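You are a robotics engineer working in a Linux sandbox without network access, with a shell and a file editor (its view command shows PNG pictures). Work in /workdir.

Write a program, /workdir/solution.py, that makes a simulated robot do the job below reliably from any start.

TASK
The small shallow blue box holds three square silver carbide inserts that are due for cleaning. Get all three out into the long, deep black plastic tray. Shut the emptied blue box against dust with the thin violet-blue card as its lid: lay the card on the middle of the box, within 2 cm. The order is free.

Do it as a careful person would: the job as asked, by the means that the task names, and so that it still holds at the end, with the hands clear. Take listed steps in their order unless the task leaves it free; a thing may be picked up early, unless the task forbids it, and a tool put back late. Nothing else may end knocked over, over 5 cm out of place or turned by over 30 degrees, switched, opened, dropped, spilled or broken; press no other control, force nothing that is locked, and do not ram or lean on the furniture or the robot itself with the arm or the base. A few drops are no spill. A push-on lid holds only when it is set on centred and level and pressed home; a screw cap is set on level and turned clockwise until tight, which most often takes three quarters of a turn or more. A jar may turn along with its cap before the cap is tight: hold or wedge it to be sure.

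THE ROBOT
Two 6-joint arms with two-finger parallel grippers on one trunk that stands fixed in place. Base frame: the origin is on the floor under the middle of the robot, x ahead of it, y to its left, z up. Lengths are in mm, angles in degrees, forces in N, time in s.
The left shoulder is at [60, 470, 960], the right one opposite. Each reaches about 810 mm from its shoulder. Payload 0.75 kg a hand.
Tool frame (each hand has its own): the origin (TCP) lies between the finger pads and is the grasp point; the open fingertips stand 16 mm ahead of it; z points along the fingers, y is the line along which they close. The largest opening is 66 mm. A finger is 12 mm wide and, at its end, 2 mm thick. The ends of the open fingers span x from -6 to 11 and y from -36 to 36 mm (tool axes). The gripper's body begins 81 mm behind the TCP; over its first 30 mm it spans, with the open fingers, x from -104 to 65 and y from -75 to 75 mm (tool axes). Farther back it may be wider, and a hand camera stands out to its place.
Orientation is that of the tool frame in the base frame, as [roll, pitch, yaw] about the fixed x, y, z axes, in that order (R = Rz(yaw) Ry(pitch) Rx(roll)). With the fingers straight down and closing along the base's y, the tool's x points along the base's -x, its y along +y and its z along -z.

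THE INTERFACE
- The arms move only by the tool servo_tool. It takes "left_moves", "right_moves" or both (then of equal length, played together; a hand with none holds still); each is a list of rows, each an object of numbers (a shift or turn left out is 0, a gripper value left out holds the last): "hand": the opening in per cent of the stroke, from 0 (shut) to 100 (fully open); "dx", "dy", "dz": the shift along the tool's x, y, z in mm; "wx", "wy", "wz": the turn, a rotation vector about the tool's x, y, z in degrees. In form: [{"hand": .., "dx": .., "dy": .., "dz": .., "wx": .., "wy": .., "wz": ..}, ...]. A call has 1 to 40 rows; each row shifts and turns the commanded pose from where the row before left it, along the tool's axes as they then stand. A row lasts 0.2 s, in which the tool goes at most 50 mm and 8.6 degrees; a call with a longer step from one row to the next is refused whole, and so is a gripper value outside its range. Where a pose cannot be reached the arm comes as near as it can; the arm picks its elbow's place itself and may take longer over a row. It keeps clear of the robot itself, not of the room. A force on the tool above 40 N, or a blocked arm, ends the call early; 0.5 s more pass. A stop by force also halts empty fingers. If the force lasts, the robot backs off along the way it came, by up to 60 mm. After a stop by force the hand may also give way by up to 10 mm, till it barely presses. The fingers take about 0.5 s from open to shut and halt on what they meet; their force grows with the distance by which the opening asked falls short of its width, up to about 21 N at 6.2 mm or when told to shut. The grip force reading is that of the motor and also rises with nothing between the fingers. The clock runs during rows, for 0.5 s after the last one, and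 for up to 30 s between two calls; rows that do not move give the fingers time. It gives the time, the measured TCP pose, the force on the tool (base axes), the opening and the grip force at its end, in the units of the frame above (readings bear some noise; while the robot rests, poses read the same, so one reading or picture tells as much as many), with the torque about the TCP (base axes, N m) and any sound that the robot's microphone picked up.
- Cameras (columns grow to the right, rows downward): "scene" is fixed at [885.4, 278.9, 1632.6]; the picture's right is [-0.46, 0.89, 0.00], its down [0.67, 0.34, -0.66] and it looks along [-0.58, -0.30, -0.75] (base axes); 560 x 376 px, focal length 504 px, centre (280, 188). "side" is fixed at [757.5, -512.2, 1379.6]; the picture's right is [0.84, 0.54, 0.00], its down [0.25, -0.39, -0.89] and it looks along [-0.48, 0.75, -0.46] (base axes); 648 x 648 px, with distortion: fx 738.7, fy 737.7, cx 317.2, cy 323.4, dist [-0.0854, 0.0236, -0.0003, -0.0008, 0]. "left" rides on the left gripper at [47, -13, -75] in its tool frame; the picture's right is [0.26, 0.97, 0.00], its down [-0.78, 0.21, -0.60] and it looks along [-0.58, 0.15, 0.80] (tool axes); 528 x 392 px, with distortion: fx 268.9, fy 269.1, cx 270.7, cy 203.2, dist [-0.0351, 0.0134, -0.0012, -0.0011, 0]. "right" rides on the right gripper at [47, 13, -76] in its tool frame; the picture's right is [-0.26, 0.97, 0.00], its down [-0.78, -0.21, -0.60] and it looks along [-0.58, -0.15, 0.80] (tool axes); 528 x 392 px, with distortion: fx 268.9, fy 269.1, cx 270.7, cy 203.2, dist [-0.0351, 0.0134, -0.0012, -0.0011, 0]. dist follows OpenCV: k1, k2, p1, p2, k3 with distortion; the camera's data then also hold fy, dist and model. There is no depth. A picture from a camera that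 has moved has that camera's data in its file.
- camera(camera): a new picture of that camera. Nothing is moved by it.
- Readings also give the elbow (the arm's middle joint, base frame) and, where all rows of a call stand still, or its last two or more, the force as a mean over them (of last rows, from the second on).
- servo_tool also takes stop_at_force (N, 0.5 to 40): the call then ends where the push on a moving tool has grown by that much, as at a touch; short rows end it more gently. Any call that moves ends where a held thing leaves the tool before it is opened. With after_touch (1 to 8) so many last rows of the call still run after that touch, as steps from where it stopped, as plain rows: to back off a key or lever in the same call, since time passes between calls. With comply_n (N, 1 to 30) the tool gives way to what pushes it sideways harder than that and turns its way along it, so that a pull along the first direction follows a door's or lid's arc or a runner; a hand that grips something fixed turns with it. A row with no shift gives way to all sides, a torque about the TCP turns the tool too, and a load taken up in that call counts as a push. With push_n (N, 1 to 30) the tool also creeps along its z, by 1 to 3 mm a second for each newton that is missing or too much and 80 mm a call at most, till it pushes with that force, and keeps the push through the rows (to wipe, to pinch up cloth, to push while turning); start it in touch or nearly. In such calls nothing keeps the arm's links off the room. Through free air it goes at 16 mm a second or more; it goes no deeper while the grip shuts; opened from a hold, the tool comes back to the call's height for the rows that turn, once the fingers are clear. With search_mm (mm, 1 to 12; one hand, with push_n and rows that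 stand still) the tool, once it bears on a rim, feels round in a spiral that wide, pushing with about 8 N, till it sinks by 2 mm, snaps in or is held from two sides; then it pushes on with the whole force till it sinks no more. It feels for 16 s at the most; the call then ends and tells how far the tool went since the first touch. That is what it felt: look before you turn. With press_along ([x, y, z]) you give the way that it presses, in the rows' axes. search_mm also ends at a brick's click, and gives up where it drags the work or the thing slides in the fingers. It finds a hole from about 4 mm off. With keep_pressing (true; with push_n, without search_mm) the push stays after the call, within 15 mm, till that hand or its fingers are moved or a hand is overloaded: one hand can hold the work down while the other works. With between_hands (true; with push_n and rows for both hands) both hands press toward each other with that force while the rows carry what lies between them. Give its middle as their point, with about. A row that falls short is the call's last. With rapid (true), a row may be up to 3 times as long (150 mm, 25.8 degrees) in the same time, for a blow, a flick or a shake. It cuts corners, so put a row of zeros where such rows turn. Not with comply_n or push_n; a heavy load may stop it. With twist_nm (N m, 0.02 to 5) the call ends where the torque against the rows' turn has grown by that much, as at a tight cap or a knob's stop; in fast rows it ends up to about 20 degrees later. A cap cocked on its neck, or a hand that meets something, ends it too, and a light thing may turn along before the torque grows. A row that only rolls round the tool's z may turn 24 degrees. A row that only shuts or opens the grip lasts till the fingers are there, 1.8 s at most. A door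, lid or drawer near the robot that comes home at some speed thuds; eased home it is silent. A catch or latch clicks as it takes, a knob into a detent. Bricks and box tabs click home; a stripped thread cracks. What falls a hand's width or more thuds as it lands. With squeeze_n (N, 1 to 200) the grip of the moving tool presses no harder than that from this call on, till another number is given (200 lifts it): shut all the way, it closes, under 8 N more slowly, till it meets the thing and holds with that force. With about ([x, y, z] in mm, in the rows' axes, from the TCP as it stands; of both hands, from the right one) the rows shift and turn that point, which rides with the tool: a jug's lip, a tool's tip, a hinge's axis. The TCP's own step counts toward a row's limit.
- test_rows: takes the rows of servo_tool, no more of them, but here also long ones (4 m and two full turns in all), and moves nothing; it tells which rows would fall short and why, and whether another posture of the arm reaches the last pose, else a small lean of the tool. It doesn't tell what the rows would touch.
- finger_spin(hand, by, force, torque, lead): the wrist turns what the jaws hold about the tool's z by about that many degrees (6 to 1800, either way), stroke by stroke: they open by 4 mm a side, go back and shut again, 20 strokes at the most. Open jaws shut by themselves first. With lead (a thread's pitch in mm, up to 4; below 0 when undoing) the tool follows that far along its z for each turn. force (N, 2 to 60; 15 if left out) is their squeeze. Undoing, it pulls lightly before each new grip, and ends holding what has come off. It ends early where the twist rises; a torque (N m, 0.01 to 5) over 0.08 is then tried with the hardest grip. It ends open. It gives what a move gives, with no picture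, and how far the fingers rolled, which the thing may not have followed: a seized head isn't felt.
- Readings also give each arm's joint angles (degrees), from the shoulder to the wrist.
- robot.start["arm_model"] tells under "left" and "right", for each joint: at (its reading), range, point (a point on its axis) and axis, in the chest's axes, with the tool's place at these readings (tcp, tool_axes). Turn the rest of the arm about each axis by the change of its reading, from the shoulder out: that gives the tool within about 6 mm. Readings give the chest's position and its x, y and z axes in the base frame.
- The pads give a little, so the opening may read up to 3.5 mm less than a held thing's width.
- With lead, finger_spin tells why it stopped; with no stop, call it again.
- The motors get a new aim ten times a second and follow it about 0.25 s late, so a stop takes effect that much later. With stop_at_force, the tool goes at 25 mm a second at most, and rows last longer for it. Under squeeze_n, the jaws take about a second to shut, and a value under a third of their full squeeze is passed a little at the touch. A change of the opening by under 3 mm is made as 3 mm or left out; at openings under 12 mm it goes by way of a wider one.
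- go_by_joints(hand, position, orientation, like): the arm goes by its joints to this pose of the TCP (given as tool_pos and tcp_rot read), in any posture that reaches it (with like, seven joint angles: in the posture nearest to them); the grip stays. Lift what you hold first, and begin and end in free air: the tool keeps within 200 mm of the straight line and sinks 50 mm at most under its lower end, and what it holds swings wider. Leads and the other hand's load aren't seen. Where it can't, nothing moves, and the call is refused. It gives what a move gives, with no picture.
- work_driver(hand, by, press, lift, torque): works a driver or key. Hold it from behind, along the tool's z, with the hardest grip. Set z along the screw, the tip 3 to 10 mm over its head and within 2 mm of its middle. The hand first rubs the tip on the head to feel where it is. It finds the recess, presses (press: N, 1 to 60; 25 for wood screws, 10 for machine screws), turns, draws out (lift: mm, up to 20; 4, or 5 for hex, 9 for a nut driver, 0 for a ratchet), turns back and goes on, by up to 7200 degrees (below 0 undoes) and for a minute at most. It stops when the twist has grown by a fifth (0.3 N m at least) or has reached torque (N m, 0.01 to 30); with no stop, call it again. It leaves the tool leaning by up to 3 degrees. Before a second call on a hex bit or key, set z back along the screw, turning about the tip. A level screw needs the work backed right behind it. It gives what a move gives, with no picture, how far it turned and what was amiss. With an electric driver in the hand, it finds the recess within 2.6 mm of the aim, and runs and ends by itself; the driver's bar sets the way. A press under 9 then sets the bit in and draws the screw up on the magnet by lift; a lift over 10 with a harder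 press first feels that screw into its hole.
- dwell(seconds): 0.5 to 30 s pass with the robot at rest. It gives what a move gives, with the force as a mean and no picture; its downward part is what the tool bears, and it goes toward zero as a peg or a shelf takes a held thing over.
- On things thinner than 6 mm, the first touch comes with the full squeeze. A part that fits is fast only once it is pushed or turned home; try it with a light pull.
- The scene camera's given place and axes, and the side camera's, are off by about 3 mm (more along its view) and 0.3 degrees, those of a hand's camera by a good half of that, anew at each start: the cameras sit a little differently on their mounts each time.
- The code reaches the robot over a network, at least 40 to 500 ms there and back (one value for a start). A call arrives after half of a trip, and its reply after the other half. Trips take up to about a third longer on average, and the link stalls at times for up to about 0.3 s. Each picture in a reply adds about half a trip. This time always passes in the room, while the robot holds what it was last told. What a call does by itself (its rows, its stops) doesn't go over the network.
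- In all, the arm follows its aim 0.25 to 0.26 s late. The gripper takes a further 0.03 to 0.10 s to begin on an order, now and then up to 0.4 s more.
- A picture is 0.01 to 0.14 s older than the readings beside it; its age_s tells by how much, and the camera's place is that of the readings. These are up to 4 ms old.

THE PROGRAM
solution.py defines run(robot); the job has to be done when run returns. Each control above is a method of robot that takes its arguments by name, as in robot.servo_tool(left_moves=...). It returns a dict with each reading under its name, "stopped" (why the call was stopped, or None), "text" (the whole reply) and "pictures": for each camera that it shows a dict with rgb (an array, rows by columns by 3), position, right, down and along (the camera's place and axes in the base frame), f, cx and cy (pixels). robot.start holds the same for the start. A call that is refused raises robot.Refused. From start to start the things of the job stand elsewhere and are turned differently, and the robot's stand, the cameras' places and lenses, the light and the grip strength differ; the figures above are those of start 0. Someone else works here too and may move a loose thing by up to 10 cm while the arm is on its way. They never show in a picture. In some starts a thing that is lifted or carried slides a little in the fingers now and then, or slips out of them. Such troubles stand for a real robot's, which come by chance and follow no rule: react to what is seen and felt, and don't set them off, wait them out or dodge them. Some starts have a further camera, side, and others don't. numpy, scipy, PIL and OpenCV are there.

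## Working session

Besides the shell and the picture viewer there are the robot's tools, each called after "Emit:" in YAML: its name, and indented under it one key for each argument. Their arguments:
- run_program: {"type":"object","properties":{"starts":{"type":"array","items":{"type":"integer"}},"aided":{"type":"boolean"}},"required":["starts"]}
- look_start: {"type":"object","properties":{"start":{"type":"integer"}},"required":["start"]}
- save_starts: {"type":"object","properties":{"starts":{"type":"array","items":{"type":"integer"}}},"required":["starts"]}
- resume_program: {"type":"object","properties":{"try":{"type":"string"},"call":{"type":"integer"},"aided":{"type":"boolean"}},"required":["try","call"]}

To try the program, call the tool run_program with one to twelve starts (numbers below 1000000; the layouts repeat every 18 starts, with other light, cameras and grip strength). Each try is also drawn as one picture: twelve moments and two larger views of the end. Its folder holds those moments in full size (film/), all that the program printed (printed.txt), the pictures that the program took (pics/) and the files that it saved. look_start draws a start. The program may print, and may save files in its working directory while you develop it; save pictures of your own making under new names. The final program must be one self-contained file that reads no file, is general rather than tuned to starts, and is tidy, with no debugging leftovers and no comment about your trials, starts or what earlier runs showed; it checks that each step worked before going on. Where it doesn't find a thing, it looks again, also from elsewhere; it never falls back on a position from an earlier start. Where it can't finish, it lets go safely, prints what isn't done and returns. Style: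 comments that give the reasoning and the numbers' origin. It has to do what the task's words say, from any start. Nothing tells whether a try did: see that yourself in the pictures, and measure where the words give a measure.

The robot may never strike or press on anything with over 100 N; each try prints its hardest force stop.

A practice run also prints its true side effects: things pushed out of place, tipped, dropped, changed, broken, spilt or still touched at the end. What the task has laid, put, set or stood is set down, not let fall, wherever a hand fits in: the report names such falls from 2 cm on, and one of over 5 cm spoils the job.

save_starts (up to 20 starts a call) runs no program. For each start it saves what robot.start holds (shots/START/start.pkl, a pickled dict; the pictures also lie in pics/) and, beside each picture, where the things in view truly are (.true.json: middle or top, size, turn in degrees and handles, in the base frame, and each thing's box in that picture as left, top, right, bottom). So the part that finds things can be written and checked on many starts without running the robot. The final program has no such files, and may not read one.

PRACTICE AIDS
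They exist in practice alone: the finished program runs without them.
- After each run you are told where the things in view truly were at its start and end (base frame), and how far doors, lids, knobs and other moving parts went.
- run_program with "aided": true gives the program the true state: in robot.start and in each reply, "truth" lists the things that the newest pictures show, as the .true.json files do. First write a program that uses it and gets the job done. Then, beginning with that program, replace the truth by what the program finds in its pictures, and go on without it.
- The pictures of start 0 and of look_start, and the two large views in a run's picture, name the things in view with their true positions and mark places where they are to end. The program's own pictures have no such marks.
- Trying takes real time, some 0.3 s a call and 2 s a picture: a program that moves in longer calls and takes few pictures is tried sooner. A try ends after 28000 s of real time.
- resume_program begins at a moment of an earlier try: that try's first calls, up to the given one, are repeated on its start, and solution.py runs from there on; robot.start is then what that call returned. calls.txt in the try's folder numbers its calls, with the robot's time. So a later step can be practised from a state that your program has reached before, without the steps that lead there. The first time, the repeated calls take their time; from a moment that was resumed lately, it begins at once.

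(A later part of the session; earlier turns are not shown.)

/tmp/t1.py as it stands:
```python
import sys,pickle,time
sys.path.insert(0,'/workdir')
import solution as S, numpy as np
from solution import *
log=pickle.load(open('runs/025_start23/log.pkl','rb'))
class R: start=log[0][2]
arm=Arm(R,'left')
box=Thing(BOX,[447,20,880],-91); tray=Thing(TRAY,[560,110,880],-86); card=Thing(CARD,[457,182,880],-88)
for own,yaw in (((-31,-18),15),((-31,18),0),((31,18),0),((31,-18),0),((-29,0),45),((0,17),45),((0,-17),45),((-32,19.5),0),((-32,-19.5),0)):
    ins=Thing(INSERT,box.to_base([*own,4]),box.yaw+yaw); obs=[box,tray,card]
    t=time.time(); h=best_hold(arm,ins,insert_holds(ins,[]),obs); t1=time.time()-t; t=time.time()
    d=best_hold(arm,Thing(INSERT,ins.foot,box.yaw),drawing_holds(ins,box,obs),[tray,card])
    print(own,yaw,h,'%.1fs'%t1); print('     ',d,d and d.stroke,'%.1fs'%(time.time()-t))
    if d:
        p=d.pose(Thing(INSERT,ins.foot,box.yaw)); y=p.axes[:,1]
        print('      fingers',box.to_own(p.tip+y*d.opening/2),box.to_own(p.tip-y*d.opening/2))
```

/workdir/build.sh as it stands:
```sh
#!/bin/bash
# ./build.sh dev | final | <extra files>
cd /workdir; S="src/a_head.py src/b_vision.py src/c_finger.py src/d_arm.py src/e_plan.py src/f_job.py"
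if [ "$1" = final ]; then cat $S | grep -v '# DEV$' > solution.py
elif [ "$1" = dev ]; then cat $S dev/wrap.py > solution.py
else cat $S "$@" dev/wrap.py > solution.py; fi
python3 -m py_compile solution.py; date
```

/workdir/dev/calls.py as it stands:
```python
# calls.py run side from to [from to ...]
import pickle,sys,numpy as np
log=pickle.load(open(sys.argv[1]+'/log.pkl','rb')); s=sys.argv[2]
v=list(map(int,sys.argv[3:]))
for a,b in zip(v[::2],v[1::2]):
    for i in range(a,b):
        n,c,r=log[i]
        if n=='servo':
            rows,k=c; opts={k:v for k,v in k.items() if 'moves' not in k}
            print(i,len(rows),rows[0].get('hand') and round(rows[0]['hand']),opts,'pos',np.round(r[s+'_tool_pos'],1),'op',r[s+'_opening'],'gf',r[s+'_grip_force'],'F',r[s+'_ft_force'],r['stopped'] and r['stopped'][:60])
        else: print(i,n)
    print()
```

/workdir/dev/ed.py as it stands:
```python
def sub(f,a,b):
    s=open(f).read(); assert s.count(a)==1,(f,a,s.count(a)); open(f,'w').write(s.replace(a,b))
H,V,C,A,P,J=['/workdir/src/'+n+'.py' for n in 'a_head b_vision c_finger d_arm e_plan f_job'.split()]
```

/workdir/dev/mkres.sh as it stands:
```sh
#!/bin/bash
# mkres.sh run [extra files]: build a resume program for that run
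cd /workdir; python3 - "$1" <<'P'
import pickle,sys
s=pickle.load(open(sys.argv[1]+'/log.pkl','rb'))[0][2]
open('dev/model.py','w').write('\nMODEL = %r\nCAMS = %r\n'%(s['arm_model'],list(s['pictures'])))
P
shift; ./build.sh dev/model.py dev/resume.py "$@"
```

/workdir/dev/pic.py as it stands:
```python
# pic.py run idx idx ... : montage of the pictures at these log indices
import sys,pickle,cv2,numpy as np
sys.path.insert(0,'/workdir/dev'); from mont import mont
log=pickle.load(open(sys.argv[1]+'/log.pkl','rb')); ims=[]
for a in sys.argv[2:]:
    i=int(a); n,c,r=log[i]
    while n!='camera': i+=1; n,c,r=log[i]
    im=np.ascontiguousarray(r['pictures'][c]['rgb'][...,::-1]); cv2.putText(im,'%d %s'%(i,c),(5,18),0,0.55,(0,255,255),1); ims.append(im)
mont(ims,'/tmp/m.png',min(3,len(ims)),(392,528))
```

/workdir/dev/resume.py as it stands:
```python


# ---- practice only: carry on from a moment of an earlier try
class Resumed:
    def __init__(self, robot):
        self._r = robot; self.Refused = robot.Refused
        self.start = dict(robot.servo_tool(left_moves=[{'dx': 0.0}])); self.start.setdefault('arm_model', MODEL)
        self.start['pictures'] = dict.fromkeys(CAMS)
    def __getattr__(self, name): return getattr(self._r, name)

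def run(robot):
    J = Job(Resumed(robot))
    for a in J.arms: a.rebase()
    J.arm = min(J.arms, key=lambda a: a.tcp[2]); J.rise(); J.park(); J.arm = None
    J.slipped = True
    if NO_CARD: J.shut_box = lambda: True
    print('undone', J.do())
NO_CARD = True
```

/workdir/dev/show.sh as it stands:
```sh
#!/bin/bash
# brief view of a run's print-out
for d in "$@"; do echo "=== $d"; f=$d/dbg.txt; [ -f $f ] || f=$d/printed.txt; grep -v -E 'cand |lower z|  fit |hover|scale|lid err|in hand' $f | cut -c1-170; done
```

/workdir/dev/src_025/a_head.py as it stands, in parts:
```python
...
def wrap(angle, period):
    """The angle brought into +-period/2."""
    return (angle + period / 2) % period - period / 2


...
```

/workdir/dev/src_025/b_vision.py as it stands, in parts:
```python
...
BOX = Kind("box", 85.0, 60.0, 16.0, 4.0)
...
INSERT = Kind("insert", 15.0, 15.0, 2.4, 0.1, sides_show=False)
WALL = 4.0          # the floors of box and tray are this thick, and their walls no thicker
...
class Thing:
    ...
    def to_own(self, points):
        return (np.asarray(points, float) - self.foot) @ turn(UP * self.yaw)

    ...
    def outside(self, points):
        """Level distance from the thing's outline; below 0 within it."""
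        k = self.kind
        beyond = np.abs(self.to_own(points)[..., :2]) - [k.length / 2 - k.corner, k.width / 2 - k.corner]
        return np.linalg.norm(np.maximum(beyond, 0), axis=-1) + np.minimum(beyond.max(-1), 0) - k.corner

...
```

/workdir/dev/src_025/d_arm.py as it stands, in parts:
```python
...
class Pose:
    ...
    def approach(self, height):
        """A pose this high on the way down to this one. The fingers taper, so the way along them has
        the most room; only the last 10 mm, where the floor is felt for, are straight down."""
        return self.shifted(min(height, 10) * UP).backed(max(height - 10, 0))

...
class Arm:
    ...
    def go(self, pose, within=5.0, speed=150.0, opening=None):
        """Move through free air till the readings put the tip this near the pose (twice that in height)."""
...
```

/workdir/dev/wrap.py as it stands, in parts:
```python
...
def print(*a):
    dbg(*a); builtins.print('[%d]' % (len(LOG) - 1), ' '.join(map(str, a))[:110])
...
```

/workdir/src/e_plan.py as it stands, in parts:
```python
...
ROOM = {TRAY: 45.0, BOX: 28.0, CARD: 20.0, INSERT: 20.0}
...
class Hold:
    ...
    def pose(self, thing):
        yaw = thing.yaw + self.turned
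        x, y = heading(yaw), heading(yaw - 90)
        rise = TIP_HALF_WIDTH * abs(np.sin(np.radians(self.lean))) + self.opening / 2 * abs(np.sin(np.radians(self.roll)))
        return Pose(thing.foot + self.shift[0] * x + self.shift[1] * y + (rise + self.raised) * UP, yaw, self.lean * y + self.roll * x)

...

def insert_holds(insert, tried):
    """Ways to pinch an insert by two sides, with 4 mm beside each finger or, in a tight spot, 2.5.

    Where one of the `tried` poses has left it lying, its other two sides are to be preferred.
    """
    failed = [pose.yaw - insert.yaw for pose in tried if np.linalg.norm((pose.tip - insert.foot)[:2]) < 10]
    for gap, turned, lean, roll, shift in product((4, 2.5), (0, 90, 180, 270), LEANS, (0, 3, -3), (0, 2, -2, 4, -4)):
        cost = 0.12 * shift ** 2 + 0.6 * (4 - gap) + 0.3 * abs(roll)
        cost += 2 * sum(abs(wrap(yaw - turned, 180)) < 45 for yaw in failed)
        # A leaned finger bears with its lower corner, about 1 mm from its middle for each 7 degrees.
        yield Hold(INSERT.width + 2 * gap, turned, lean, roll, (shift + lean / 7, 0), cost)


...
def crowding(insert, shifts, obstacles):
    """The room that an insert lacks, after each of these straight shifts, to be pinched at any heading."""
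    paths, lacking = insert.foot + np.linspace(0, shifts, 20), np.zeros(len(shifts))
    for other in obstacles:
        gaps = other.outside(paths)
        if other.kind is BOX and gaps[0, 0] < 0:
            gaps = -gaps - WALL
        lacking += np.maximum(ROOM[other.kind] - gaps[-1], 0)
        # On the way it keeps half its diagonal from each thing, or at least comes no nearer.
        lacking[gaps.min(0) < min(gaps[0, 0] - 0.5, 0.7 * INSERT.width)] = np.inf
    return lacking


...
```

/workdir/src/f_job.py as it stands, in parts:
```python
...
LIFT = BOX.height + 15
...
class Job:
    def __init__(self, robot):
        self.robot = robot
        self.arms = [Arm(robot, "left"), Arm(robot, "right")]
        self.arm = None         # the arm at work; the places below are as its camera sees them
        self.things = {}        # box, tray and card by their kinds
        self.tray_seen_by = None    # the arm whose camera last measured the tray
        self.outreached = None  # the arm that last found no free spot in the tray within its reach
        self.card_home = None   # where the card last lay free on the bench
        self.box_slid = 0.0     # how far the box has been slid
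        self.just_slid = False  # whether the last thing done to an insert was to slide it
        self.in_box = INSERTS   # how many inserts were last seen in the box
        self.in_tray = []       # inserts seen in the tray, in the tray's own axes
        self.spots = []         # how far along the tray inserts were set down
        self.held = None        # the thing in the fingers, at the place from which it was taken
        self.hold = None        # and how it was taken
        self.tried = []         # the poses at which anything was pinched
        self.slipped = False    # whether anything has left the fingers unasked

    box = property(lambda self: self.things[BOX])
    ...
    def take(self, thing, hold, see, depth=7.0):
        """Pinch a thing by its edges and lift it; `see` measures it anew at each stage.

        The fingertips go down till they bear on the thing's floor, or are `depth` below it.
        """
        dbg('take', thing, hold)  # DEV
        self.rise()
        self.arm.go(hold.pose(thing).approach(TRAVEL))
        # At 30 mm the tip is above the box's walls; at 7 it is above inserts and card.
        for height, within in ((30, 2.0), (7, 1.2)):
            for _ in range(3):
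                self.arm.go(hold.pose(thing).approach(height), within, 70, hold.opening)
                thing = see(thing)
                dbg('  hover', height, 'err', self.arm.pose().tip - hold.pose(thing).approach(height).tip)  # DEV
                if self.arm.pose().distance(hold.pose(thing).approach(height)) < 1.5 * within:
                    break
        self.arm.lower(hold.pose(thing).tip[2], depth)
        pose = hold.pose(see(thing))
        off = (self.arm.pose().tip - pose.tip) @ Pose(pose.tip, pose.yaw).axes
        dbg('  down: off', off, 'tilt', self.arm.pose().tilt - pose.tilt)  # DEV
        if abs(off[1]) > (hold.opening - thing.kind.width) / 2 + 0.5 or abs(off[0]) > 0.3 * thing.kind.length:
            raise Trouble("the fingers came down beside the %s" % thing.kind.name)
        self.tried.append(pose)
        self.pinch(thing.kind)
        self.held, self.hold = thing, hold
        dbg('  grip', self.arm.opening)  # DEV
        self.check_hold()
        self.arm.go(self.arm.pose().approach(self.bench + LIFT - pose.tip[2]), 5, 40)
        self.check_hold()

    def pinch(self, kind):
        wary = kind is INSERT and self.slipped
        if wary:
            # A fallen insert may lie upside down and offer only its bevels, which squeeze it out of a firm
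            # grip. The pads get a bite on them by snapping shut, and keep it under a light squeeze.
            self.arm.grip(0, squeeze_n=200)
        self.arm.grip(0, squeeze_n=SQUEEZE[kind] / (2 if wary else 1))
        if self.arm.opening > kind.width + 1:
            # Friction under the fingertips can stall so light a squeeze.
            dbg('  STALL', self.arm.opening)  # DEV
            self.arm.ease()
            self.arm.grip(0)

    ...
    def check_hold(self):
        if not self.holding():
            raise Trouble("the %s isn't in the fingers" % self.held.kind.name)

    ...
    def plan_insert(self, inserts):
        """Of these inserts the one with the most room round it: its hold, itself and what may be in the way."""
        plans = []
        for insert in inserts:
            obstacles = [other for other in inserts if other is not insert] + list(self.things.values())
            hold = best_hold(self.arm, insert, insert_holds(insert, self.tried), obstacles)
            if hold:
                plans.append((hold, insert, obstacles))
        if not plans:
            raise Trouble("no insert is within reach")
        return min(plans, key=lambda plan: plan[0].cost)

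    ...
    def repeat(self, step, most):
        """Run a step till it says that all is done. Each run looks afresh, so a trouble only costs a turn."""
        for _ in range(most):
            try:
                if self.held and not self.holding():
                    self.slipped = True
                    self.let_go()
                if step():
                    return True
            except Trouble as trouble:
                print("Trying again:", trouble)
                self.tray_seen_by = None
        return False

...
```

```bash
cd /workdir && dev/show.sh runs/026_start23; python3 - <<'E'
import pickle
log=pickle.load(open('runs/026_start23/log.pkl','rb'))
print([i for i,l in enumerate(log) if l[0]=='camera'])
E
python3 dev/calls.py runs/026_start23 left 20 40 57 63 80 91
```

```text
=== runs/026_start23
[6] survey tray at (554.4, 111.6, 880.0), turned -83.0 0.87
[6] survey box at (450.0, 26.0, 880.0), turned -93.0 0.68
[6] survey card at (457.2, 181.8, 880.0), turned -90.0 0.81
[11]     tray tray at (554.2, 108.8, 880.3), turned -85.2 0.94 wrong 0.04
[11]     in tray [insert at (556.3, 188.6, 884.3), turned 3.4, insert at (557.9, 154.3, 884.3), turned 5.4] 2
[13] draw insert at (431.2, 50.5, 884.2), turned 75.0 [-29.7 -16.9   4. ] hold(op 50.9104 turn 180 lean -10 roll 0 shift [-1.4 26.5] up 2.4 cost 87.6 short 11.3 tray) 13
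[13] slide box at (446.7, 20.1, 880.2), turned -92.6 [-16.2  -1.4   0. ] hold(op 0 turn 0 lean 20 roll 0 shift [2.9 0. ] up 4 cost 1.2 short 0.0 None)
[29] draw insert at (420.3, 48.5, 886.5), turned 74.5 [-29.7 -17.    4. ] hold(op 50.9512 turn 180 lean -5 roll 0 shift [-0.7 26.5] up 2.4 cost 29.5 short 1.8 tray) 13
[44]    DESYNC [-0.1  1.7 -9.8 -0.1  7.5  0.4]
[49] take insert at (425.6, 46.8, 884.6), turned 74.6 hold(op 20 turn 180 lean 10 roll -3 shift [3.4 0. ] up 0 cost 10.3 short 3.0 box)
[59]   down: off [ 0.8  0.5 -2.4] tilt [ 0.4 -0.2  0. ]
[61]   grip 0.0
[61] Trying again: the insert isn't in the fingers
[69]     tray tray at (555.8, 109.8, 880.7), turned -85.2 0.92 wrong 0.04
[69]     in tray [insert at (558.6, 191.4, 884.7), turned 3.3, insert at (560.1, 156.6, 884.7), turned 4.2] 2
[71] take insert at (422.3, 44.1, 884.7), turned 80.7 hold(op 20 turn 180 lean 10 roll -3 shift [3.4 0. ] up 0 cost 8.7 short 2.0 box)
[82]   down: off [-0.3  0.4 -0.9] tilt [0.3 0.6 0. ]
[84]   grip 14.3
[86]    DESYNC [-0.2  0.1 -2.4  0.1  1.3  0.2]
[87] drop hold(op 22 turn 0 lean 15 roll 7 shift [-15.  -8.] up 0 cost 2.1 short 0.0 None) [562.5 125.4 883.3]
[88]    STOPPED 88 stopped in row 9 (left hand): the held thing left the tool; the commanded pose is now the measured one
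[89] Trying again: a move didn't finish: stopped in row 9 (left hand): the held thing left the tool; the commanded pose is now the measured one
[95]     tray tray at (555.8, 109.7, 880.8), turned -85.3 0.92 wrong 0.06
[95]     in tray [insert at (522.9, 136.8, 884.8), turned 29.6, insert at (558.0, 190.7, 884.8), turned 91.4, insert at (559.4, 156.0, 884.8), turned 5.8] 3
[99]     tray tray at (555.8, 107.6, 880.6), turned -85.3 1.00 wrong 0.07
[99]     in tray [insert at (522.2, 136.4, 884.6), turned 30.0, insert at (558.7, 155.5, 884.6), turned 5.4, insert at (557.2, 190.0, 884.6), turned 3.6] 3
[100] undone []
[5, 6, 8, 11, 13, 16, 29, 33, 49, 52, 56, 59, 66, 69, 71, 75, 77, 82, 93, 95, 97, 99]
20 3 None {} pos [452.8  25.3 902.3] op 0.0 gf 0.0 F [-19.3, 18.4, 0.3] None
21 3 None {} pos [453.  25. 902.] op 0.0 gf 0.1 F [-1.3, 1.3, 7.2] None
22 3 None {} pos [453.2  24.7 901.9] op 0.0 gf 0.1 F [-17.8, 17.6, 3.4] None
23 3 None {} pos [453.2  24.5 901.8] op 0.0 gf 0.0 F [3.5, -0.8, 11.0] None
24 3 None {} pos [453.7  23.7 901.9] op 0.0 gf 0.0 F [-9.5, 9.6, 7.8] None
25 7 None {} pos [441.   22.8 902.3] op 0.0 gf 0.0 F [20.0, -17.5, 4.0] None
26 6 None {} pos [441.8  28.  921.2] op 0.0 gf 0.1 F [-0.7, -0.4, -8.7] None
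27 7 None {} pos [442.7  51.6 985.9] op 0.0 gf 0.1 F [4.4, -3.6, -6.4] None
28 5 100 {} pos [427.5  29.6 995.3] op 65.9 gf 0.1 F [19.5, -22.4, 5.4] None
29 camera
30 31 77 {} pos [447.4  52.  985.4] op 51.8 gf 0.0 F [3.5, -3.7, 0.2] None
31 3 77 {} pos [446.3  53.2 996.5] op 51.8 gf 0.1 F [19.9, -21.5, 4.1] None
32 7 None {} pos [446.5  46.5 931.6] op 51.8 gf 0.0 F [4.4, -4.9, 6.9] None
33 camera
34 4 None {} pos [446.1  43.6 906.8] op 51.8 gf 0.0 F [5.8, -4.7, 5.3] None
35 3 None {} pos [446.8  41.8 912.5] op 51.8 gf 0.0 F [8.8, -10.3, -0.3] None
36 3 None {} pos [446.9  40.9 903.5] op 51.8 gf 0.5 F [-18.5, 19.2, 5.3] None
37 3 None {} pos [446.9  40.7 903.4] op 51.8 gf 0.0 F [-2.9, 5.2, 11.2] None
38 3 None {} pos [447.1  40.2 903.3] op 52.1 gf 0.2 F [16.8, -16.5, 20.7] None
39 3 None {} pos [447.   40.  903.3] op 51.8 gf 0.0 F [14.4, -13.0, 19.8] None

57 3 None {} pos [426.9  48.  903.7] op 20.0 gf 0.0 F [-2.6, 3.2, 8.9] None
58 3 None {} pos [427.1  47.7 903.5] op 20.5 gf 0.6 F [8.8, -7.5, 15.9] None
59 camera
60 4 0.0 {'squeeze_n': 200} pos [426.2  46.5 903.5] op 0.0 gf 16.0 F [8.9, -7.4, 15.9] None
61 4 0.0 {'squeeze_n': 6.0} pos [426.4  46.3 903.5] op 0.0 gf 15.6 F [7.7, -6.9, 16.2] None
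62 4 33 {} pos [426.8  45.9 904.7] op 21.9 gf 0.0 F [-4.2, 4.6, -1.6] None

80 3 None {} pos [424.1  45.1 902. ] op 20.5 gf 0.1 F [-14.1, 15.6, 7.8] None
81 3 None {} pos [424.1  44.9 902. ] op 20.5 gf 0.1 F [-3.8, 5.2, 12.5] None
82 camera
83 4 0.0 {'squeeze_n': 200} pos [424.1  44.9 901.7] op 13.8 gf 22.2 F [5.1, -5.0, 16.4] None
84 4 0.0 {'squeeze_n': 6.0} pos [424.   44.8 901.7] op 14.3 gf 7.8 F [1.9, -0.5, 14.0] None
85 6 None {} pos [425.6  47.3 920.8] op 14.3 gf 7.1 F [-1.4, 0.8, -8.5] None
86 7 None {} pos [430.9  58.2 981.6] op 14.3 gf 7.1 F [-16.7, 16.7, -8.4] None
87 go_by_joints
88 10 None {} pos [548.5 153.6 987.5] op 0.0 gf 2.3 F [12.2, -5.5, 4.9] stopped in row 9 (left hand): the held thing left the tool; 
89 go_by_joints
90 4 33 {} pos [547.  154.2 984.4] op 21.9 gf 0.1 F [11.5, -6.7, 4.9] None
```

```bash
cd /workdir && python3 dev/calls.py runs/026_start23 left 39 50; python3 dev/pic.py runs/026_start23 29 33 49 59 71 82
```

```text
39 3 None {} pos [447.   40.  903.3] op 51.8 gf 0.0 F [14.4, -13.0, 19.8] None
40 3 None {} pos [446.7  40.1 903.4] op 51.6 gf 0.1 F [-14.9, 16.8, 9.4] None
41 3 None {} pos [446.6  40.  903.3] op 51.8 gf 0.1 F [1.4, 0.6, 16.4] None
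42 4 58 {'squeeze_n': 200} pos [446.5  39.2 903.4] op 39.7 gf 4.5 F [13.7, -13.8, 22.4] None
43 4 66 {} pos [446.6  39.5 904.7] op 43.7 gf 0.1 F [-14.6, 14.8, -4.3] None
44 6 None {} pos [444.3  44.3 920.7] op 43.7 gf 0.0 F [-1.9, 0.2, -9.0] None
45 go_by_joints
46 4 None {} pos [445.9  41.5 923.8] op 43.7 gf 0.0 F [-21.8, 24.6, -5.3] None
47 7 None {} pos [445.8  46.5 983.6] op 43.7 gf 0.1 F [-1.9, -0.4, -9.0] None
48 30 100 {} pos [411.7  24.6 992.8] op 65.9 gf 0.1 F [18.4, -22.3, 4.3] None
49 camera
```

View /tmp/m.png

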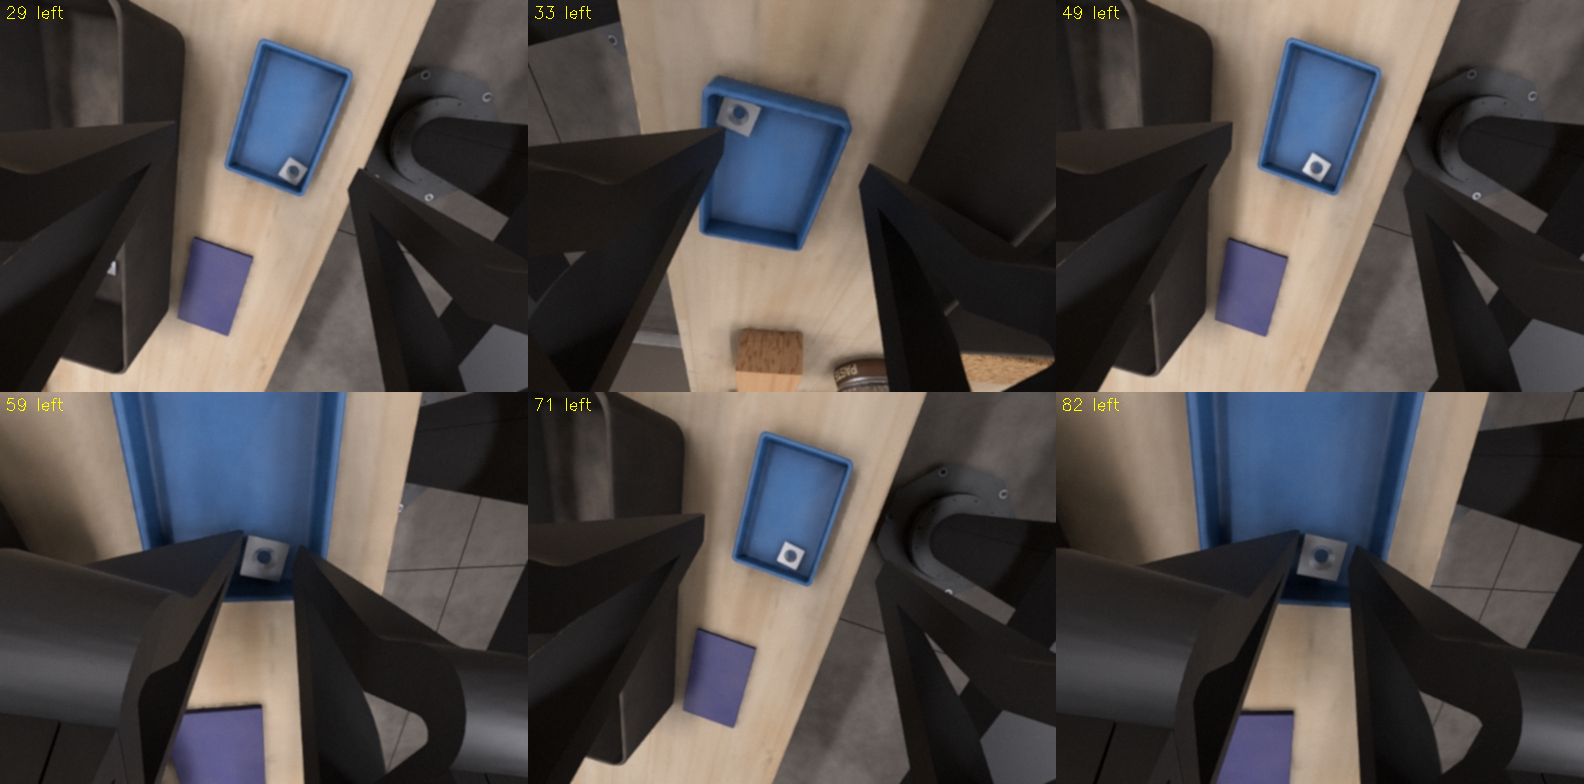

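```bash
cd /workdir && python3 - <<'E'
import sys; sys.path.insert(0,'dev')
from ed import *
sub(P,'''        gaps = other.outside(paths)
        if other.kind is BOX and gaps[0, 0] < 0:
            gaps = -gaps - WALL
        lacking += np.maximum(ROOM[other.kind] - gaps[-1], 0)
        # On the way it keeps half its diagonal from each thing, or at least comes no nearer.
        lacking[gaps.min(0) < min(gaps[0, 0] - 0.5, 0.7 * INSERT.width)] = np.inf
''','''        gaps = other.outside(paths)[..., None]
        if other.kind is BOX and other.outside(insert.foot) < 0:
            # Within the box, the nearer end wall and the nearer long wall each count.
            gaps = np.array([BOX.length, BOX.width]) / 2 - WALL - np.abs(other.to_own(paths)[..., :2])
        lacking += np.maximum(ROOM[other.kind] - gaps[-1], 0).sum(-1)
        # On the way it keeps half its diagonal from each thing, or at least comes no nearer.
        lacking[np.any(gaps.min(0) < np.minimum(gaps[0] - 0.5, 0.7 * INSERT.width), -1)] = np.inf
''')
E
./build.sh dev && python3 /tmp/t1.py | grep -v "box) 0" && dev/mkres.sh runs/025_start23
```

```text
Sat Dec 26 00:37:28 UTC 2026
[-1]       hold(op 52 turn 180 lean -10 roll 0 shift [-1.4 27. ] up 2.4 cost 55.7 short 6.6 tray) 21 0.0s
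[-1]       fingers [-29.6  35.    7.3] [-29.6 -17.    7.3]
[-1]       hold(op 61.0444 turn -150 lean -10 roll 0 shift [ -1.4 -34.5] up 2.4 cost 22.2 short 0.0 None) 25 0.0s
[-1]       fingers [-27.8  15.3   7.3] [  2.8 -37.6   7.3]
[-1]       hold(op 54.9923 turn -20 lean 20 roll 0 shift [ 2.9 31.5] up 2.4 cost 29.9 short 0.0 None) 25 0.0s
[-1]       fingers [ 13.5 -38.4   8.1] [32.3 13.3  8.1]
[-1]       hold(op 61.0444 turn 210 lean -30 roll 0 shift [-4.3 34.5] up 2.4 cost 26.2 short 0.2 tray) 25 0.0s
[-1]       fingers [ 2.2 40.5  8.9] [ 32.7 -12.4   8.9]
[-1]       hold(op 40.2598 turn -150 lean -10 roll 0 shift [ -1.4 -24.1] up 2.4 cost 30.4 short 0.0 None) 13 0.1s
[-1]       fingers [-25.8  -2.7   7.3] [ -5.6 -37.6   7.3]
[-1]       hold(op 51 turn 0 lean 15 roll 0 shift [ 2.1 26.5] up 2.4 cost 6.7 short 0.0 None) 21 0.0s
[-1]       fingers [  2.1 -35.    7.7] [ 2.1 16.   7.7]
[-1]       hold(op 50.1357 turn 10 lean 20 roll 0 shift [  2.9 -29.1] up 2.4 cost 13.2 short 2.3 tray) 21 0.1s
[-1]       fingers [  2.1 -12.6   8.1] [-6.6 36.8  8.1]
[-1]       hold(op 62.7765 turn -150 lean -15 roll 0 shift [ -2.1 -35.4] up 2.4 cost 23.4 short 0.0 None) 29 0.0s
[-1]       fingers [-28.1  17.1   7.7] [  3.2 -37.3   7.7]
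[-1]       hold(op 53.5 turn 180 lean -10 roll 0 shift [-1.4 27.8] up 2.4 cost 58.5 short 6.7 tray) 25 0.0s
[-1]       fingers [-30.6  35.    7.3] [-30.6 -18.5   7.3]
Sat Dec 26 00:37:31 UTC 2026
```

Emit:
resume_program:
  try: "025_start23"
  call: 35

```text
start 23: the program ran to its end; ended at 316 s after 186 calls; force stops 0; side effects: none; picture: runs/027_start23/film.png
truly, at the start (base frame, mm): carbide insert middle [440.0, 6.0, 885.0], turned -90.0 degrees; green wet grinder trough middle [562.0, 111.0, 914.0], turned -176.0 degrees; carbide insert middle [445.0, 45.0, 885.0], turned -90.0 degrees; carbide insert middle [440.0, 30.0, 885.0], turned -90.0 degrees; diamond hone card middle [457.0, 178.0, 882.0], turned -90.0 degrees; insert tray middle [440.0, 30.0, 888.0], turned -90.0 degrees; beech blank middle [474.0, -230.0, 900.0], turned -85.0 degrees; wax tin lid middle [604.0, -250.0, 916.0], turned -90.0 degrees; wax tin middle [604.0, -250.0, 899.0], turned -90.0 degrees; polishing block middle [684.0, 140.0, 896.0], turned -5.0 degrees
truly, at the end (base frame, mm): carbide insert middle [552.0, 186.0, 885.0], turned -86.0 degrees; green wet grinder trough middle [560.0, 109.0, 914.0], turned -175.0 degrees; carbide insert middle [564.0, 154.0, 885.0], turned -85.0 degrees; carbide insert middle [533.0, 114.0, 885.0], turned -75.0 degrees; diamond hone card middle [457.0, 178.0, 882.0], turned -90.0 degrees; insert tray middle [436.0, 33.0, 888.0], turned -90.0 degrees; beech blank middle [474.0, -230.0, 900.0], turned -85.0 degrees; wax tin lid middle [604.0, -250.0, 916.0], turned -90.0 degrees
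[122] Trying again: a move didn't finish: stopped in row 4 (left hand): the held thing left the tool; the commanded 
[150] Trying again: a move didn't finish: stopped in row 6 (left hand): the held thing left the tool; the commanded 
[175] Trying again: a move didn't finish: stopped in row 19 (left hand): the held thing left the tool; the commanded
[186] undone []
```

```bash
cd /workdir && dev/show.sh runs/027_start23 | grep -v "tray tray"; cat > dev/slips.py <<'E'
# slips.py runs... : every carry of an insert: squeeze, opening, whether and where it slipped
import pickle,sys,numpy as np
for d in sys.argv[1:]:
    try: log=pickle.load(open(d+'/log.pkl','rb'))
    except Exception: continue
    out=[]; cur=None
    for i,(n,c,r) in enumerate(log):
        if n!='servo': continue
        rows,k=c; s='left' if 'left_moves' in k else 'right'
        if 'squeeze_n' in k and rows[0].get('hand')==0 and k['squeeze_n']<100:
            cur=dict(i=i,sq=k['squeeze_n'],op=r[s+'_opening'],p=np.array(r[s+'_tool_pos']),t=r['t']); continue
        if cur and r['stopped'] and 'left the tool' in r['stopped']:
            p=np.array(r[s+'_tool_pos'])-cur['p']
            out.append('%g/%.1f SLIP dz%.0f dxy%.0f t%.1f'%(cur['sq'],cur['op'],p[2],np.hypot(*p[:2]),r['t']-cur['t'])); cur=None
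        elif cur and rows[0].get('hand'):
            out.append('%g/%.1f'%(cur['sq'],cur['op'])); cur=None
    if any('SLIP' in o for o in out): print(d[5:],' | '.join(out))
E
python3 dev/slips.py runs/00[5-9]* runs/010* runs/011* runs/018* runs/02[5-7]*
```

```text
=== runs/027_start23
[6] survey tray at (561.6, 111.6, 880.0), turned -84.5 0.87
[6] survey box at (442.0, 34.0, 880.0), turned -88.5 0.65
[6] survey card at (457.2, 181.8, 880.0), turned -88.5 0.83
[12]     in tray [] 0
[14] take insert at (446.0, 44.1, 884.7), turned -0.5 hold(op 20 turn 270 lean 15 roll 0 shift [2.1 0. ] up 0 cost 1.6 short 0.0 None)
[30]   down: off [ 0.2 -0.2 -0.9] tilt [0.  0.5 0. ]
[32]   grip 14.0
[34] drop hold(op 22 turn 0 lean 15 roll 7 shift [-40.  -8.] up 0 cost 1.8 short 0.0 None) [564.9 151.1 887.9]
[36]     in tray [] 0
[50]     in tray [insert at (565.2, 154.0, 884.8), turned 3.5] 1
[52] take insert at (439.6, 3.6, 884.7), turned -0.9 hold(op 23 turn 270 lean 20 roll 0 shift [2.9 0. ] up 0 cost 1.6 short 0.3 insert)
[69]   down: off [-1.2  0.3 -1.2] tilt [-0.1  0.4  0. ]
[71]   grip 14.3
[74] drop hold(op 22 turn 0 lean 5 roll 7 shift [-75.  -3.] up 0 cost 2.9 short 0.0 None) [561.8 185.6 882.6]
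[76]     in tray [insert at (564.6, 153.9, 884.8), turned 3.4] 1
[90]     in tray [insert at (562.8, 153.6, 884.8), turned 4.2, insert at (552.1, 186.4, 884.8), turned 2.7] 2
[92] take insert at (434.5, 20.1, 884.5), turned 84.9 hold(op 23 turn 180 lean 15 roll 0 shift [2.1 0. ] up 0 cost 0.9 short 0.0 None)
[118]   down: off [-0.9  0.  -0.9] tilt [0.2 0.6 0. ]
[120]   grip 3.0
[121]    STOPPED 121 stopped in row 4 (left hand): the held thing left the tool; the commanded pose is now the measured one
[122] Trying again: a move didn't finish: stopped in row 4 (left hand): the held thing left the tool; the commanded pose is now the measured one
[130]     in tray [insert at (564.4, 154.8, 885.1), turned 3.9, insert at (553.6, 187.9, 885.1), turned 3.2] 2
[132] take insert at (441.0, 22.5, 884.7), turned -2.7 hold(op 23 turn 180 lean -20 roll 0 shift [-2.9  0. ] up 0 cost 2.1 short 0.0 None)
[145]   down: off [-0.4  0.4 -1. ] tilt [0.5 0.4 0. ]
[147]   grip 14.0
[149]    STOPPED 149 stopped in row 6 (left hand): the held thing left the tool; the commanded pose is now the measured one
[150] Trying again: a move didn't finish: stopped in row 6 (left hand): the held thing left the tool; the commanded pose is now the measured one
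[156]     in tray [insert at (554.6, 186.7, 885.4), turned 4.3, insert at (565.3, 154.0, 885.4), turned 4.7] 2
[158] take insert at (449.6, 14.2, 885.1), turned 54.2 hold(op 20 turn 270 lean 15 roll 0 shift [-1.9  0. ] up 0 cost 11.3 short 1.6 box)
[169]   down: off [ 0.7 -0.2 -1.3] tilt [0.  0.2 0. ]
[171]   grip 14.3
[173] drop hold(op 22 turn 180 lean -20 roll -7 shift [10.  8.] up 0 cost 5.1 short 0.0 None) [565.3 119.9 884.4]
[174]    STOPPED 174 stopped in row 19 (left hand): the held thing left the tool; the commanded pose is now the measured one
[175] Trying again: a move didn't finish: stopped in row 19 (left hand): the held thing left the tool; the commanded pose is now the measured one
[181]     in tray [insert at (534.4, 115.4, 885.1), turned 14.0, insert at (554.6, 187.8, 885.1), turned 3.5, insert at (565.4, 154.8, 885.1), turned 5.2] 3
[185]     in tray [insert at (532.7, 115.2, 885.0), turned 14.0, insert at (563.5, 154.0, 885.0), turned 4.2, insert at (552.8, 186.8, 885.0), turned 2.8] 3
[186] undone []
007_start0 12/12.9 | 12/14.0 | 12/14.0 SLIP dz64 dxy0 t3.5 | 8/53.5
009_start0 12/14.0 SLIP dz86 dxy2 t4.5 | 12/14.0 SLIP dz76 dxy1 t3.9 | 12/14.0 | 12/14.0 | 12/13.6 SLIP dz78 dxy3 t3.9 | 12/13.6 | 8/53.5
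009_start5 12/14.0 | 12/14.0 SLIP dz0 dxy185 t18.4 | 12/14.3 | 8/53.7
010_start11 12/14.0 SLIP dz80 dxy130 t9.7 | 12/14.0 | 12/14.0 SLIP dz77 dxy67 t7.1 | 8/59.8 | 8/53.5 SLIP dz27 dxy80 t4.5 | 8/53.5 SLIP dz29 dxy65 t4.6 | 8/53.5 SLIP dz21 dxy29 t3.6 | 8/53.5
011_start0 12/2.1 | 12/13.6 | 12/14.0 SLIP dz43 dxy145 t11.7 | 12/14.0 SLIP dz78 dxy46 t7.4 | 8/53.5
011_start11 12/14.2 | 12/14.0 SLIP dz88 dxy1 t4.1 | 12/14.0 | 12/14.2 | 8/53.5 SLIP dz28 dxy167 t6.6 | 8/53.5 SLIP dz12 dxy55 t3.5 | 8/53.5 | 8/60.2 | 8/53.5
011_start16 12/14.2 | 12/14.1 | 12/0.1 | 12/13.9 SLIP dz12 dxy0 t1.6 | 12/13.9 | 8/53.4
018_start18 12/14.1 | 12/14.1 SLIP dz81 dxy67 t9.5 | 12/14.1 | 6/0.0 | 6/0.0 | 6/0.0 | 6/0.0 | 6/0.0 | 6/0.0 | 6/0.0 | 6/0.0 | 6/0.0 | 6/0.0 | 6/0.0 | 6/0.0 | 6/0.0 | 6/0.0 | 12/0.0 | 12/13.8 SLIP dz83 dxy6 t10.6 | 8/53.6
025_start22 12/14.1 | 12/14.1 | 12/14.1 SLIP dz38 dxy134 t12.3 | 8/58.5 SLIP dz26 dxy181 t10.5
025_start23 12/14.0 SLIP dz71 dxy16 t3.9 | 6/2.2 | 6/2.2 | 6/2.2 | 6/14.0 SLIP dz86 dxy37 t4.2 | 6/14.3 | 6/14.0
025_start29 12/14.2 | 12/14.0 | 12/14.0 SLIP dz33 dxy116 t14.2 | 8/53.6
025_start34 12/14.2 SLIP dz91 dxy130 t8.4 | 6/14.2 SLIP dz23 dxy4 t2.4 | 6/14.2 | 6/14.2 | 8/53.6
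026_start23 6/0.0 | 6/14.3 SLIP dz86 dxy165 t7.8
027_start23 6/14.0 | 6/14.3 | 6/3.0 SLIP dz10 dxy5 t1.6 | 6/14.0 SLIP dz81 dxy29 t4.0 | 6/14.3 SLIP dz88 dxy150 t9.7
```

```bash
cd /workdir && ls runs | tr '\n' ' '; echo; for d in runs/019* runs/02[0-4]* runs/01[2-6]*; do echo "== $d: $(grep -E 'grip |STALL|left the tool' $d/dbg.txt 2>/dev/null | grep -v Trying | sed -E 's/STOPPED.*/SLIP/; s/ +/ /g' | tr '\n' ' ' | cut -c1-330)"; done; cat runs/019*/printed.txt | head -40 | cut -c1-200
```

```text
002_start1 003_start0 004_start1 005_start1 006_start1 006_start2 007_start0 007_start17 007_start3 007_start5 009_start0 009_start16 009_start4 009_start5 009_start6 009_start8 010_start1 010_start10 010_start11 010_start12 010_start13 010_start14 010_start15 010_start16 010_start2 010_start6 010_start7 010_start9 011_start0 011_start11 011_start12 011_start14 011_start16 011_start17 011_start4 011_start8 012_start1 012_start16 012_start3 012_start7 012_start8 012_start9 013_start0 013_start1 013_start16 013_start2 013_start7 013_start9 014_start0 014_start13 014_start16 014_start2 014_start5 014_start7 015_start13 016_start13 017_start18 017_start19 017_start20 017_start21 017_start22 017_start23 017_start24 017_start25 017_start26 017_start27 017_start28 017_start29 018_start18 018_start20 019_start18 020_start18 021_start18 022_start18 023_start18 024_start18 025_start22 025_start23 025_start26 025_start29 025_start34 025_start35 026_start23 027_start23 
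== runs/019_start18: [133] grip 13.8 [134] SLIP [180] grip 13.9 
== runs/020_start18: [48] grip 3.6 [104] grip 0.0 [148] grip 13.9 
== runs/021_start18: [97] grip 13.9 
== runs/022_start18: [74] grip 14.1 
== runs/023_start18: [153] grip 13.9 [154] SLIP [193] grip 14.1 
== runs/024_start18: [75] grip 13.9 
== runs/012_start1: [24] grip 13.9 [46] grip 13.9 [67] grip 14.3 [94] grip 14.3 [121] grip 14.3 [157] grip 13.9 [293] grip 53.4 
== runs/012_start16: [24] grip 14.1 [52] grip 14.1 [76] grip 14.1 [99] grip 13.9 [132] grip 13.9 [195] grip 53.5 
== runs/012_start3: [21] grip 14.2 [49] grip 14.0 [74] grip 14.0 [94] grip 14.2 [443] grip 14.2 [489] grip 53.5 
== runs/012_start7: [23] grip 14.1 [43] grip 14.2 [44] SLIP [66] grip 14.2 [98] grip 14.3 [125] grip 14.1 [126] SLIP [150] grip 14.1 [177] grip 14.4 [423] grip 53.3 [426] SLIP [445] grip 59.4 
== runs/012_start8: [32] grip 14.1 [51] grip 14.3 [74] grip 14.3 [98] grip 14.1 [120] grip 14.1 [156] grip 14.1 [190] grip 16.1 [208] grip 16.3 [226] grip 17.4 [227] SLIP [247] grip 14.3 [340] grip 53.7 
== runs/012_start9: [22] grip 14.1 [41] grip 14.1 [71] grip 14.1 [96] grip 14.1 [121] grip 14.1 [461] grip 53.5 
== runs/013_start0: [22] grip 13.6 [44] grip 14.0 [66] grip 14.0 [101] grip 14.0 [128] grip 14.0 [131] SLIP [160] grip 14.0 [163] SLIP [240] grip 53.5 [261] grip 53.5 [300] grip 53.5 
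== runs/013_start1: [21] grip 13.9 [42] grip 14.3 [64] grip 14.3 [91] grip 14.3 [117] grip 14.3 [152] grip 14.3 [195] grip 13.9 [236] grip 53.7 [273] grip 53.7 [351] grip 53.4 [372] grip 53.7 
== runs/013_start16: [23] grip 14.1 [50] grip 13.9 [71] grip 13.9 [95] grip 14.1 [125] grip 14.1 [206] grip 53.4 [276] grip 0.1 
== runs/013_start2: [22] grip 14.3 [43] grip 14.3 [59] grip 14.3 [83] grip 14.0 [119] grip 13.8 [160] grip 14.0 [198] grip 55.4 [217] grip 59.5 [232] grip 59.5 [246] grip 59.5 
== runs/013_start7: [25] grip 14.1 [45] grip 14.2 [64] grip 14.3 [67] SLIP [91] grip 14.4 [119] grip 14.1 [209] grip 14.3 [212] SLIP [248] grip 13.8 [249] SLIP [479] grip 53.4 [500] grip 53.5 [539] grip 61.0 [557] grip 62.7 [575] grip 64.3 [597] grip 53.5 [615] grip 59.5 [628] grip 59.9 [644] grip 59.5 [657] grip 59.5 [673] grip 59.5 [688] grip 53.
== runs/013_start9: [21] grip 14.1 [42] grip 14.1 [73] grip 14.1 [102] grip 14.3 [127] grip 14.1 [178] grip 13.7 [179] SLIP [217] grip 13.9 [218] SLIP [245] grip 13.9 [278] grip 13.7 [279] SLIP [306] grip 13.9 [309] SLIP [331] grip 60.5 [348] grip 55.0 [425] grip 53.5 [446] grip 53.5 [476] grip 53.5 [541] grip 53.5 
== runs/014_start0: [24] grip 13.6 [52] grip 14.0 [53] SLIP [78] grip 14.0 [102] grip 14.0 [108] SLIP [128] grip 14.0 [160] grip 14.0 [191] grip 53.5 [194] SLIP [233] grip 53.5 [303] grip 53.5 [322] grip 53.5 [324] SLIP [345] grip 53.5 [382] grip 53.5 [384] SLIP [440] grip 53.5 
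== runs/014_start13: [21] grip 14.1 [51] grip 14.1 [84] grip 14.6 [127] grip 13.8 [128] SLIP [169] grip 13.8 [170] SLIP [223] grip 13.8 [224] SLIP [270] grip 13.8 [271] SLIP [307] grip 13.8 [308] SLIP [353] grip 13.8 [354] SLIP [400] grip 13.8 [401] SLIP [446] grip 13.8 [447] SLIP [496] grip 13.8 [497] SLIP [538] grip 13.8 [539] SLIP [569] grip 13.8
== runs/014_start16: [32] grip 14.2 [55] grip 13.9 [92] grip 13.8 [94] SLIP [125] grip 14.1 [213] grip 53.4 [274] grip 53.5 [296] grip 53.5 [337] grip 53.7 
== runs/014_start2: [22] grip 14.3 [43] grip 14.0 [70] grip 14.3 [105] grip 14.0 [145] grip 14.0 [185] grip 53.6 [206] grip 53.6 [246] STALL 57.5 [248] grip 55.4 [269] grip 53.6 [305] STALL 58.8 [307] grip 58.8 [331] grip 53.6 
== runs/014_start5: [24] grip 14.0 [53] grip 14.0 [78] grip 13.5 [116] grip 14.0 [150] grip 14.0 [216] STALL 61.6 [218] grip 58.6 [242] grip 53.5 [264] grip 53.5 [326] grip 53.7 [348] grip 53.5 [383] grip 53.7 
== runs/014_start7: [24] grip 14.1 [48] grip 14.1 [73] grip 14.1 [76] SLIP [98] grip 14.3 [130] grip 14.0 [133] SLIP [170] grip 13.8 [214] grip 53.4 [216] SLIP [244] grip 53.8 [245] SLIP [270] grip 53.5 [295] grip 53.5 [343] STALL 57.9 [345] grip 56.4 [374] STALL 56.2 [376] grip 53.7 [400] grip 53.5 [446] STALL 58.9 [448] grip 53.5 
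== runs/015_start13: [95] SLIP [121] SLIP [182] SLIP [215] SLIP 
== runs/016_start13: [29] SLIP [45] SLIP [85] SLIP [126] SLIP [144] SLIP [181] SLIP [197] SLIP [235] SLIP [252] SLIP [294] SLIP [309] SLIP [350] SLIP [366] SLIP 
[97] Trying again: a move didn't finish: stopped in row 4 (left hand): the force on the tool passed its limit at 40
[135] Trying again: a move didn't finish: stopped in row 5 (left hand): the held thing left the tool; the commanded 
[182] Trying again: no free spot in the tray is within reach
[182] Trying again: no free spot in the tray is within reach
[182] Trying again: no free spot in the tray is within reach
[182] Trying again: no free spot in the tray is within reach
[182] Trying again: no free spot in the tray is within reach
[182] Trying again: no free spot in the tray is within reach
[182] Trying again: no free spot in the tray is within reach
[182] Trying again: no free spot in the tray is within reach
[182] Trying again: no free spot in the tray is within reach
[182] Trying again: no free spot in the tray is within reach
[182] Trying again: no free spot in the tray is within reach
[182] Trying again: no free spot in the tray is within reach
[182] Trying again: no free spot in the tray is within reach
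[182] Trying again: no free spot in the tray is within reach
[182] Trying again: no free spot in the tray is within reach
[182] Trying again: no free spot in the tray is within reach
[182] Trying again: no free spot in the tray is within reach
[182] Trying again: no free spot in the tray is within reach
[197] undone ['only 2 of the 3 inserts were seen in the tray']
```

```bash
cd /workdir && python3 - <<'E'
import sys; sys.path.insert(0,'dev')
from ed import *
sub(P,'''def insert_holds(insert, tried):
    """Ways to pinch an insert by two sides, with 4 mm beside each finger or, in a tight spot, 2.5.

    Where one of the `tried` poses has left it lying, its other two sides are to be preferred.
    """
    failed = [pose.yaw - insert.yaw for pose in tried if np.linalg.norm((pose.tip - insert.foot)[:2]) < 10]
''','''def insert_holds(failed):
    """Ways to pinch an insert by two sides, with 4 mm beside each finger or, in a tight spot, 2.5.

    `failed` tells how the hand was turned to it where a pinch didn't hold: the other two sides are then preferred.
    """
''')
sub(P,"sum(abs(wrap(yaw - turned, 180)) < 45 for yaw in failed)","sum(abs(wrap(angle - turned, 180)) < 45 for angle in failed)")
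sub(J,'''        self.tried = []         # the poses at which anything was pinched
        self.slipped = False    # whether anything has left the fingers unasked
''','''        self.misses = []        # the poses at which a pinch didn't lift its thing
''')
sub(J,'''        self.tried.append(pose)
        self.pinch(thing.kind)
''','''        self.pinch(thing.kind, snap=thing.kind is INSERT and bool(self.misses_at(thing)))
        self.misses.append(pose)
''')
sub(J,'''        self.arm.go(self.arm.pose().approach(self.bench + LIFT - pose.tip[2]), 5, 40)
        self.check_hold()

    def pinch(self, kind):
        wary = kind is INSERT and self.slipped
        if wary:
''','''        self.arm.go(self.arm.pose().approach(self.bench + LIFT - pose.tip[2]), 5, 40)
        self.check_hold()
        self.misses.pop()

    def misses_at(self, insert):
        """How the hand was turned to an insert at each pinch that has left it lying."""
        return [pose.yaw - insert.yaw for pose in self.misses if insert.outside(pose.tip) < 7]

    def pinch(self, kind, snap):
        if snap:
''')
sub(J,"(2 if wary else 1)","(2 if snap else 1)")
sub(J,"insert_holds(insert, self.tried)","insert_holds(self.misses_at(insert))")
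sub(J,"                    self.slipped = True\n","")
sub('dev/resume.py',"    J.slipped = True\n","")
E
sed -i 's/insert_holds(ins,\[\])/insert_holds([])/' /tmp/t1.py; ./build.sh dev; grep -n "slipped\b" src/f_job.py
```

```text
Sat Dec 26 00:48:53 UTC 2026
345:        """Look for an insert that has slipped onto the bench, round the box and the tray."""
478:            # One that has slipped may lie in the tray, where the next mustn't be set on it, or on the bench.
```

Emit:
run_program:
  starts: [23,19]

```text
start 23: the program ran to its end; ended at 355 s after 239 calls; force stops 0; side effects: none; picture: runs/028_start23/film.png
truly, at the start (base frame, mm): carbide insert middle [440.0, 6.0, 885.0], turned -90.0 degrees; green wet grinder trough middle [562.0, 111.0, 914.0], turned -176.0 degrees; carbide insert middle [445.0, 45.0, 885.0], turned -90.0 degrees; carbide insert middle [440.0, 30.0, 885.0], turned -90.0 degrees; diamond hone card middle [457.0, 178.0, 882.0], turned -90.0 degrees; insert tray middle [440.0, 30.0, 888.0], turned -90.0 degrees; beech blank middle [474.0, -230.0, 900.0], turned -85.0 degrees; wax tin lid middle [604.0, -250.0, 916.0], turned -90.0 degrees; wax tin middle [604.0, -250.0, 899.0], turned -90.0 degrees; polishing block middle [684.0, 140.0, 896.0], turned -5.0 degrees
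truly, at the end (base frame, mm): carbide insert middle [559.0, 183.0, 885.0], turned -86.0 degrees; green wet grinder trough middle [558.0, 111.0, 914.0], turned -175.0 degrees; carbide insert middle [552.0, 151.0, 887.0], turned -117.0 degrees; carbide insert middle [562.0, 152.0, 885.0], turned -84.0 degrees; diamond hone card middle [436.0, 30.0, 898.0], turned 90.0 degrees; insert tray middle [440.0, 27.0, 888.0], turned -91.0 degrees; beech blank middle [474.0, -230.0, 900.0], turned -85.0 degrees; wax tin lid middle [604.0, -250.0, 916.0], turned -90.0 degrees
[98] Trying again: a move didn't finish: stopped in row 18 (left hand): the held thing left the tool; the commanded
[142] Trying again: the card isn't in the fingers
[164] Trying again: the card isn't in the fingers
[188] Trying again: the card isn't in the fingers
[239] The inserts lie in the tray and the card lies on the box.

start 19: the program ran to its end; ended at 225 s after 149 calls; force stops 0; side effects: none; picture: runs/028_start19/film.png
truly, at the start (base frame, mm): carbide insert middle [340.0, 6.0, 885.0], turned -90.0 degrees; green wet grinder trough middle [460.0, 30.0, 914.0], turned 0.0 degrees; carbide insert middle [345.0, 45.0, 885.0], turned -90.0 degrees; carbide insert middle [340.0, 30.0, 885.0], turned -90.0 degrees; diamond hone card middle [415.0, 254.0, 882.0], turned -90.0 degrees; insert tray middle [340.0, 30.0, 888.0], turned -90.0 degrees; beech blank middle [374.0, -230.0, 900.0], turned -85.0 degrees; wooden mallet middle [494.0, -410.0, 910.0], turned 2.0 degrees; polishing block middle [584.0, 140.0, 896.0], turned -5.0 degrees; wax tin lid middle [504.0, -250.0, 916.0], turned -90.0 degrees; wax tin middle [504.0, -250.0, 899.0], turned -90.0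 degrees; star wrench middle [690.0, 260.0, 889.0], turned -90.0 degrees; walnut panel middle [609.0, 10.0, 889.0], turned -90.0 degrees; helical cutterhead middle [579.0, 480.0, 923.0], turned -90.0 degrees
truly, at the end (base frame, mm): green wet grinder trough middle [463.0, 29.0, 914.0], turned -1.0 degrees; carbide insert middle [465.0, 33.0, 885.0], turned -90.0 degrees; carbide insert middle [461.0, 65.0, 885.0], turned -91.0 degrees; diamond hone card middle [334.0, 31.0, 898.0], turned -91.0 degrees; insert tray middle [333.0, 30.0, 888.0], turned -90.0 degrees; beech blank middle [374.0, -230.0, 900.0], turned -85.0 degrees; wax tin lid middle [504.0, -250.0, 916.0], turned -90.0 degrees; wax tin middle [504.0, -250.0, 899.0], turned -90.0 degrees; wooden mallet middle [494.0, -410.0, 910.0], turned 2.0 degrees; helical cutterhead middle [579.0, 480.0, 923.0], turned -90.0 degrees; cutterhead cradle middle [579.0, 470.0, 903.0], turned -90.0 degrees
[149] The inserts lie in the tray and the card lies on the box.
```

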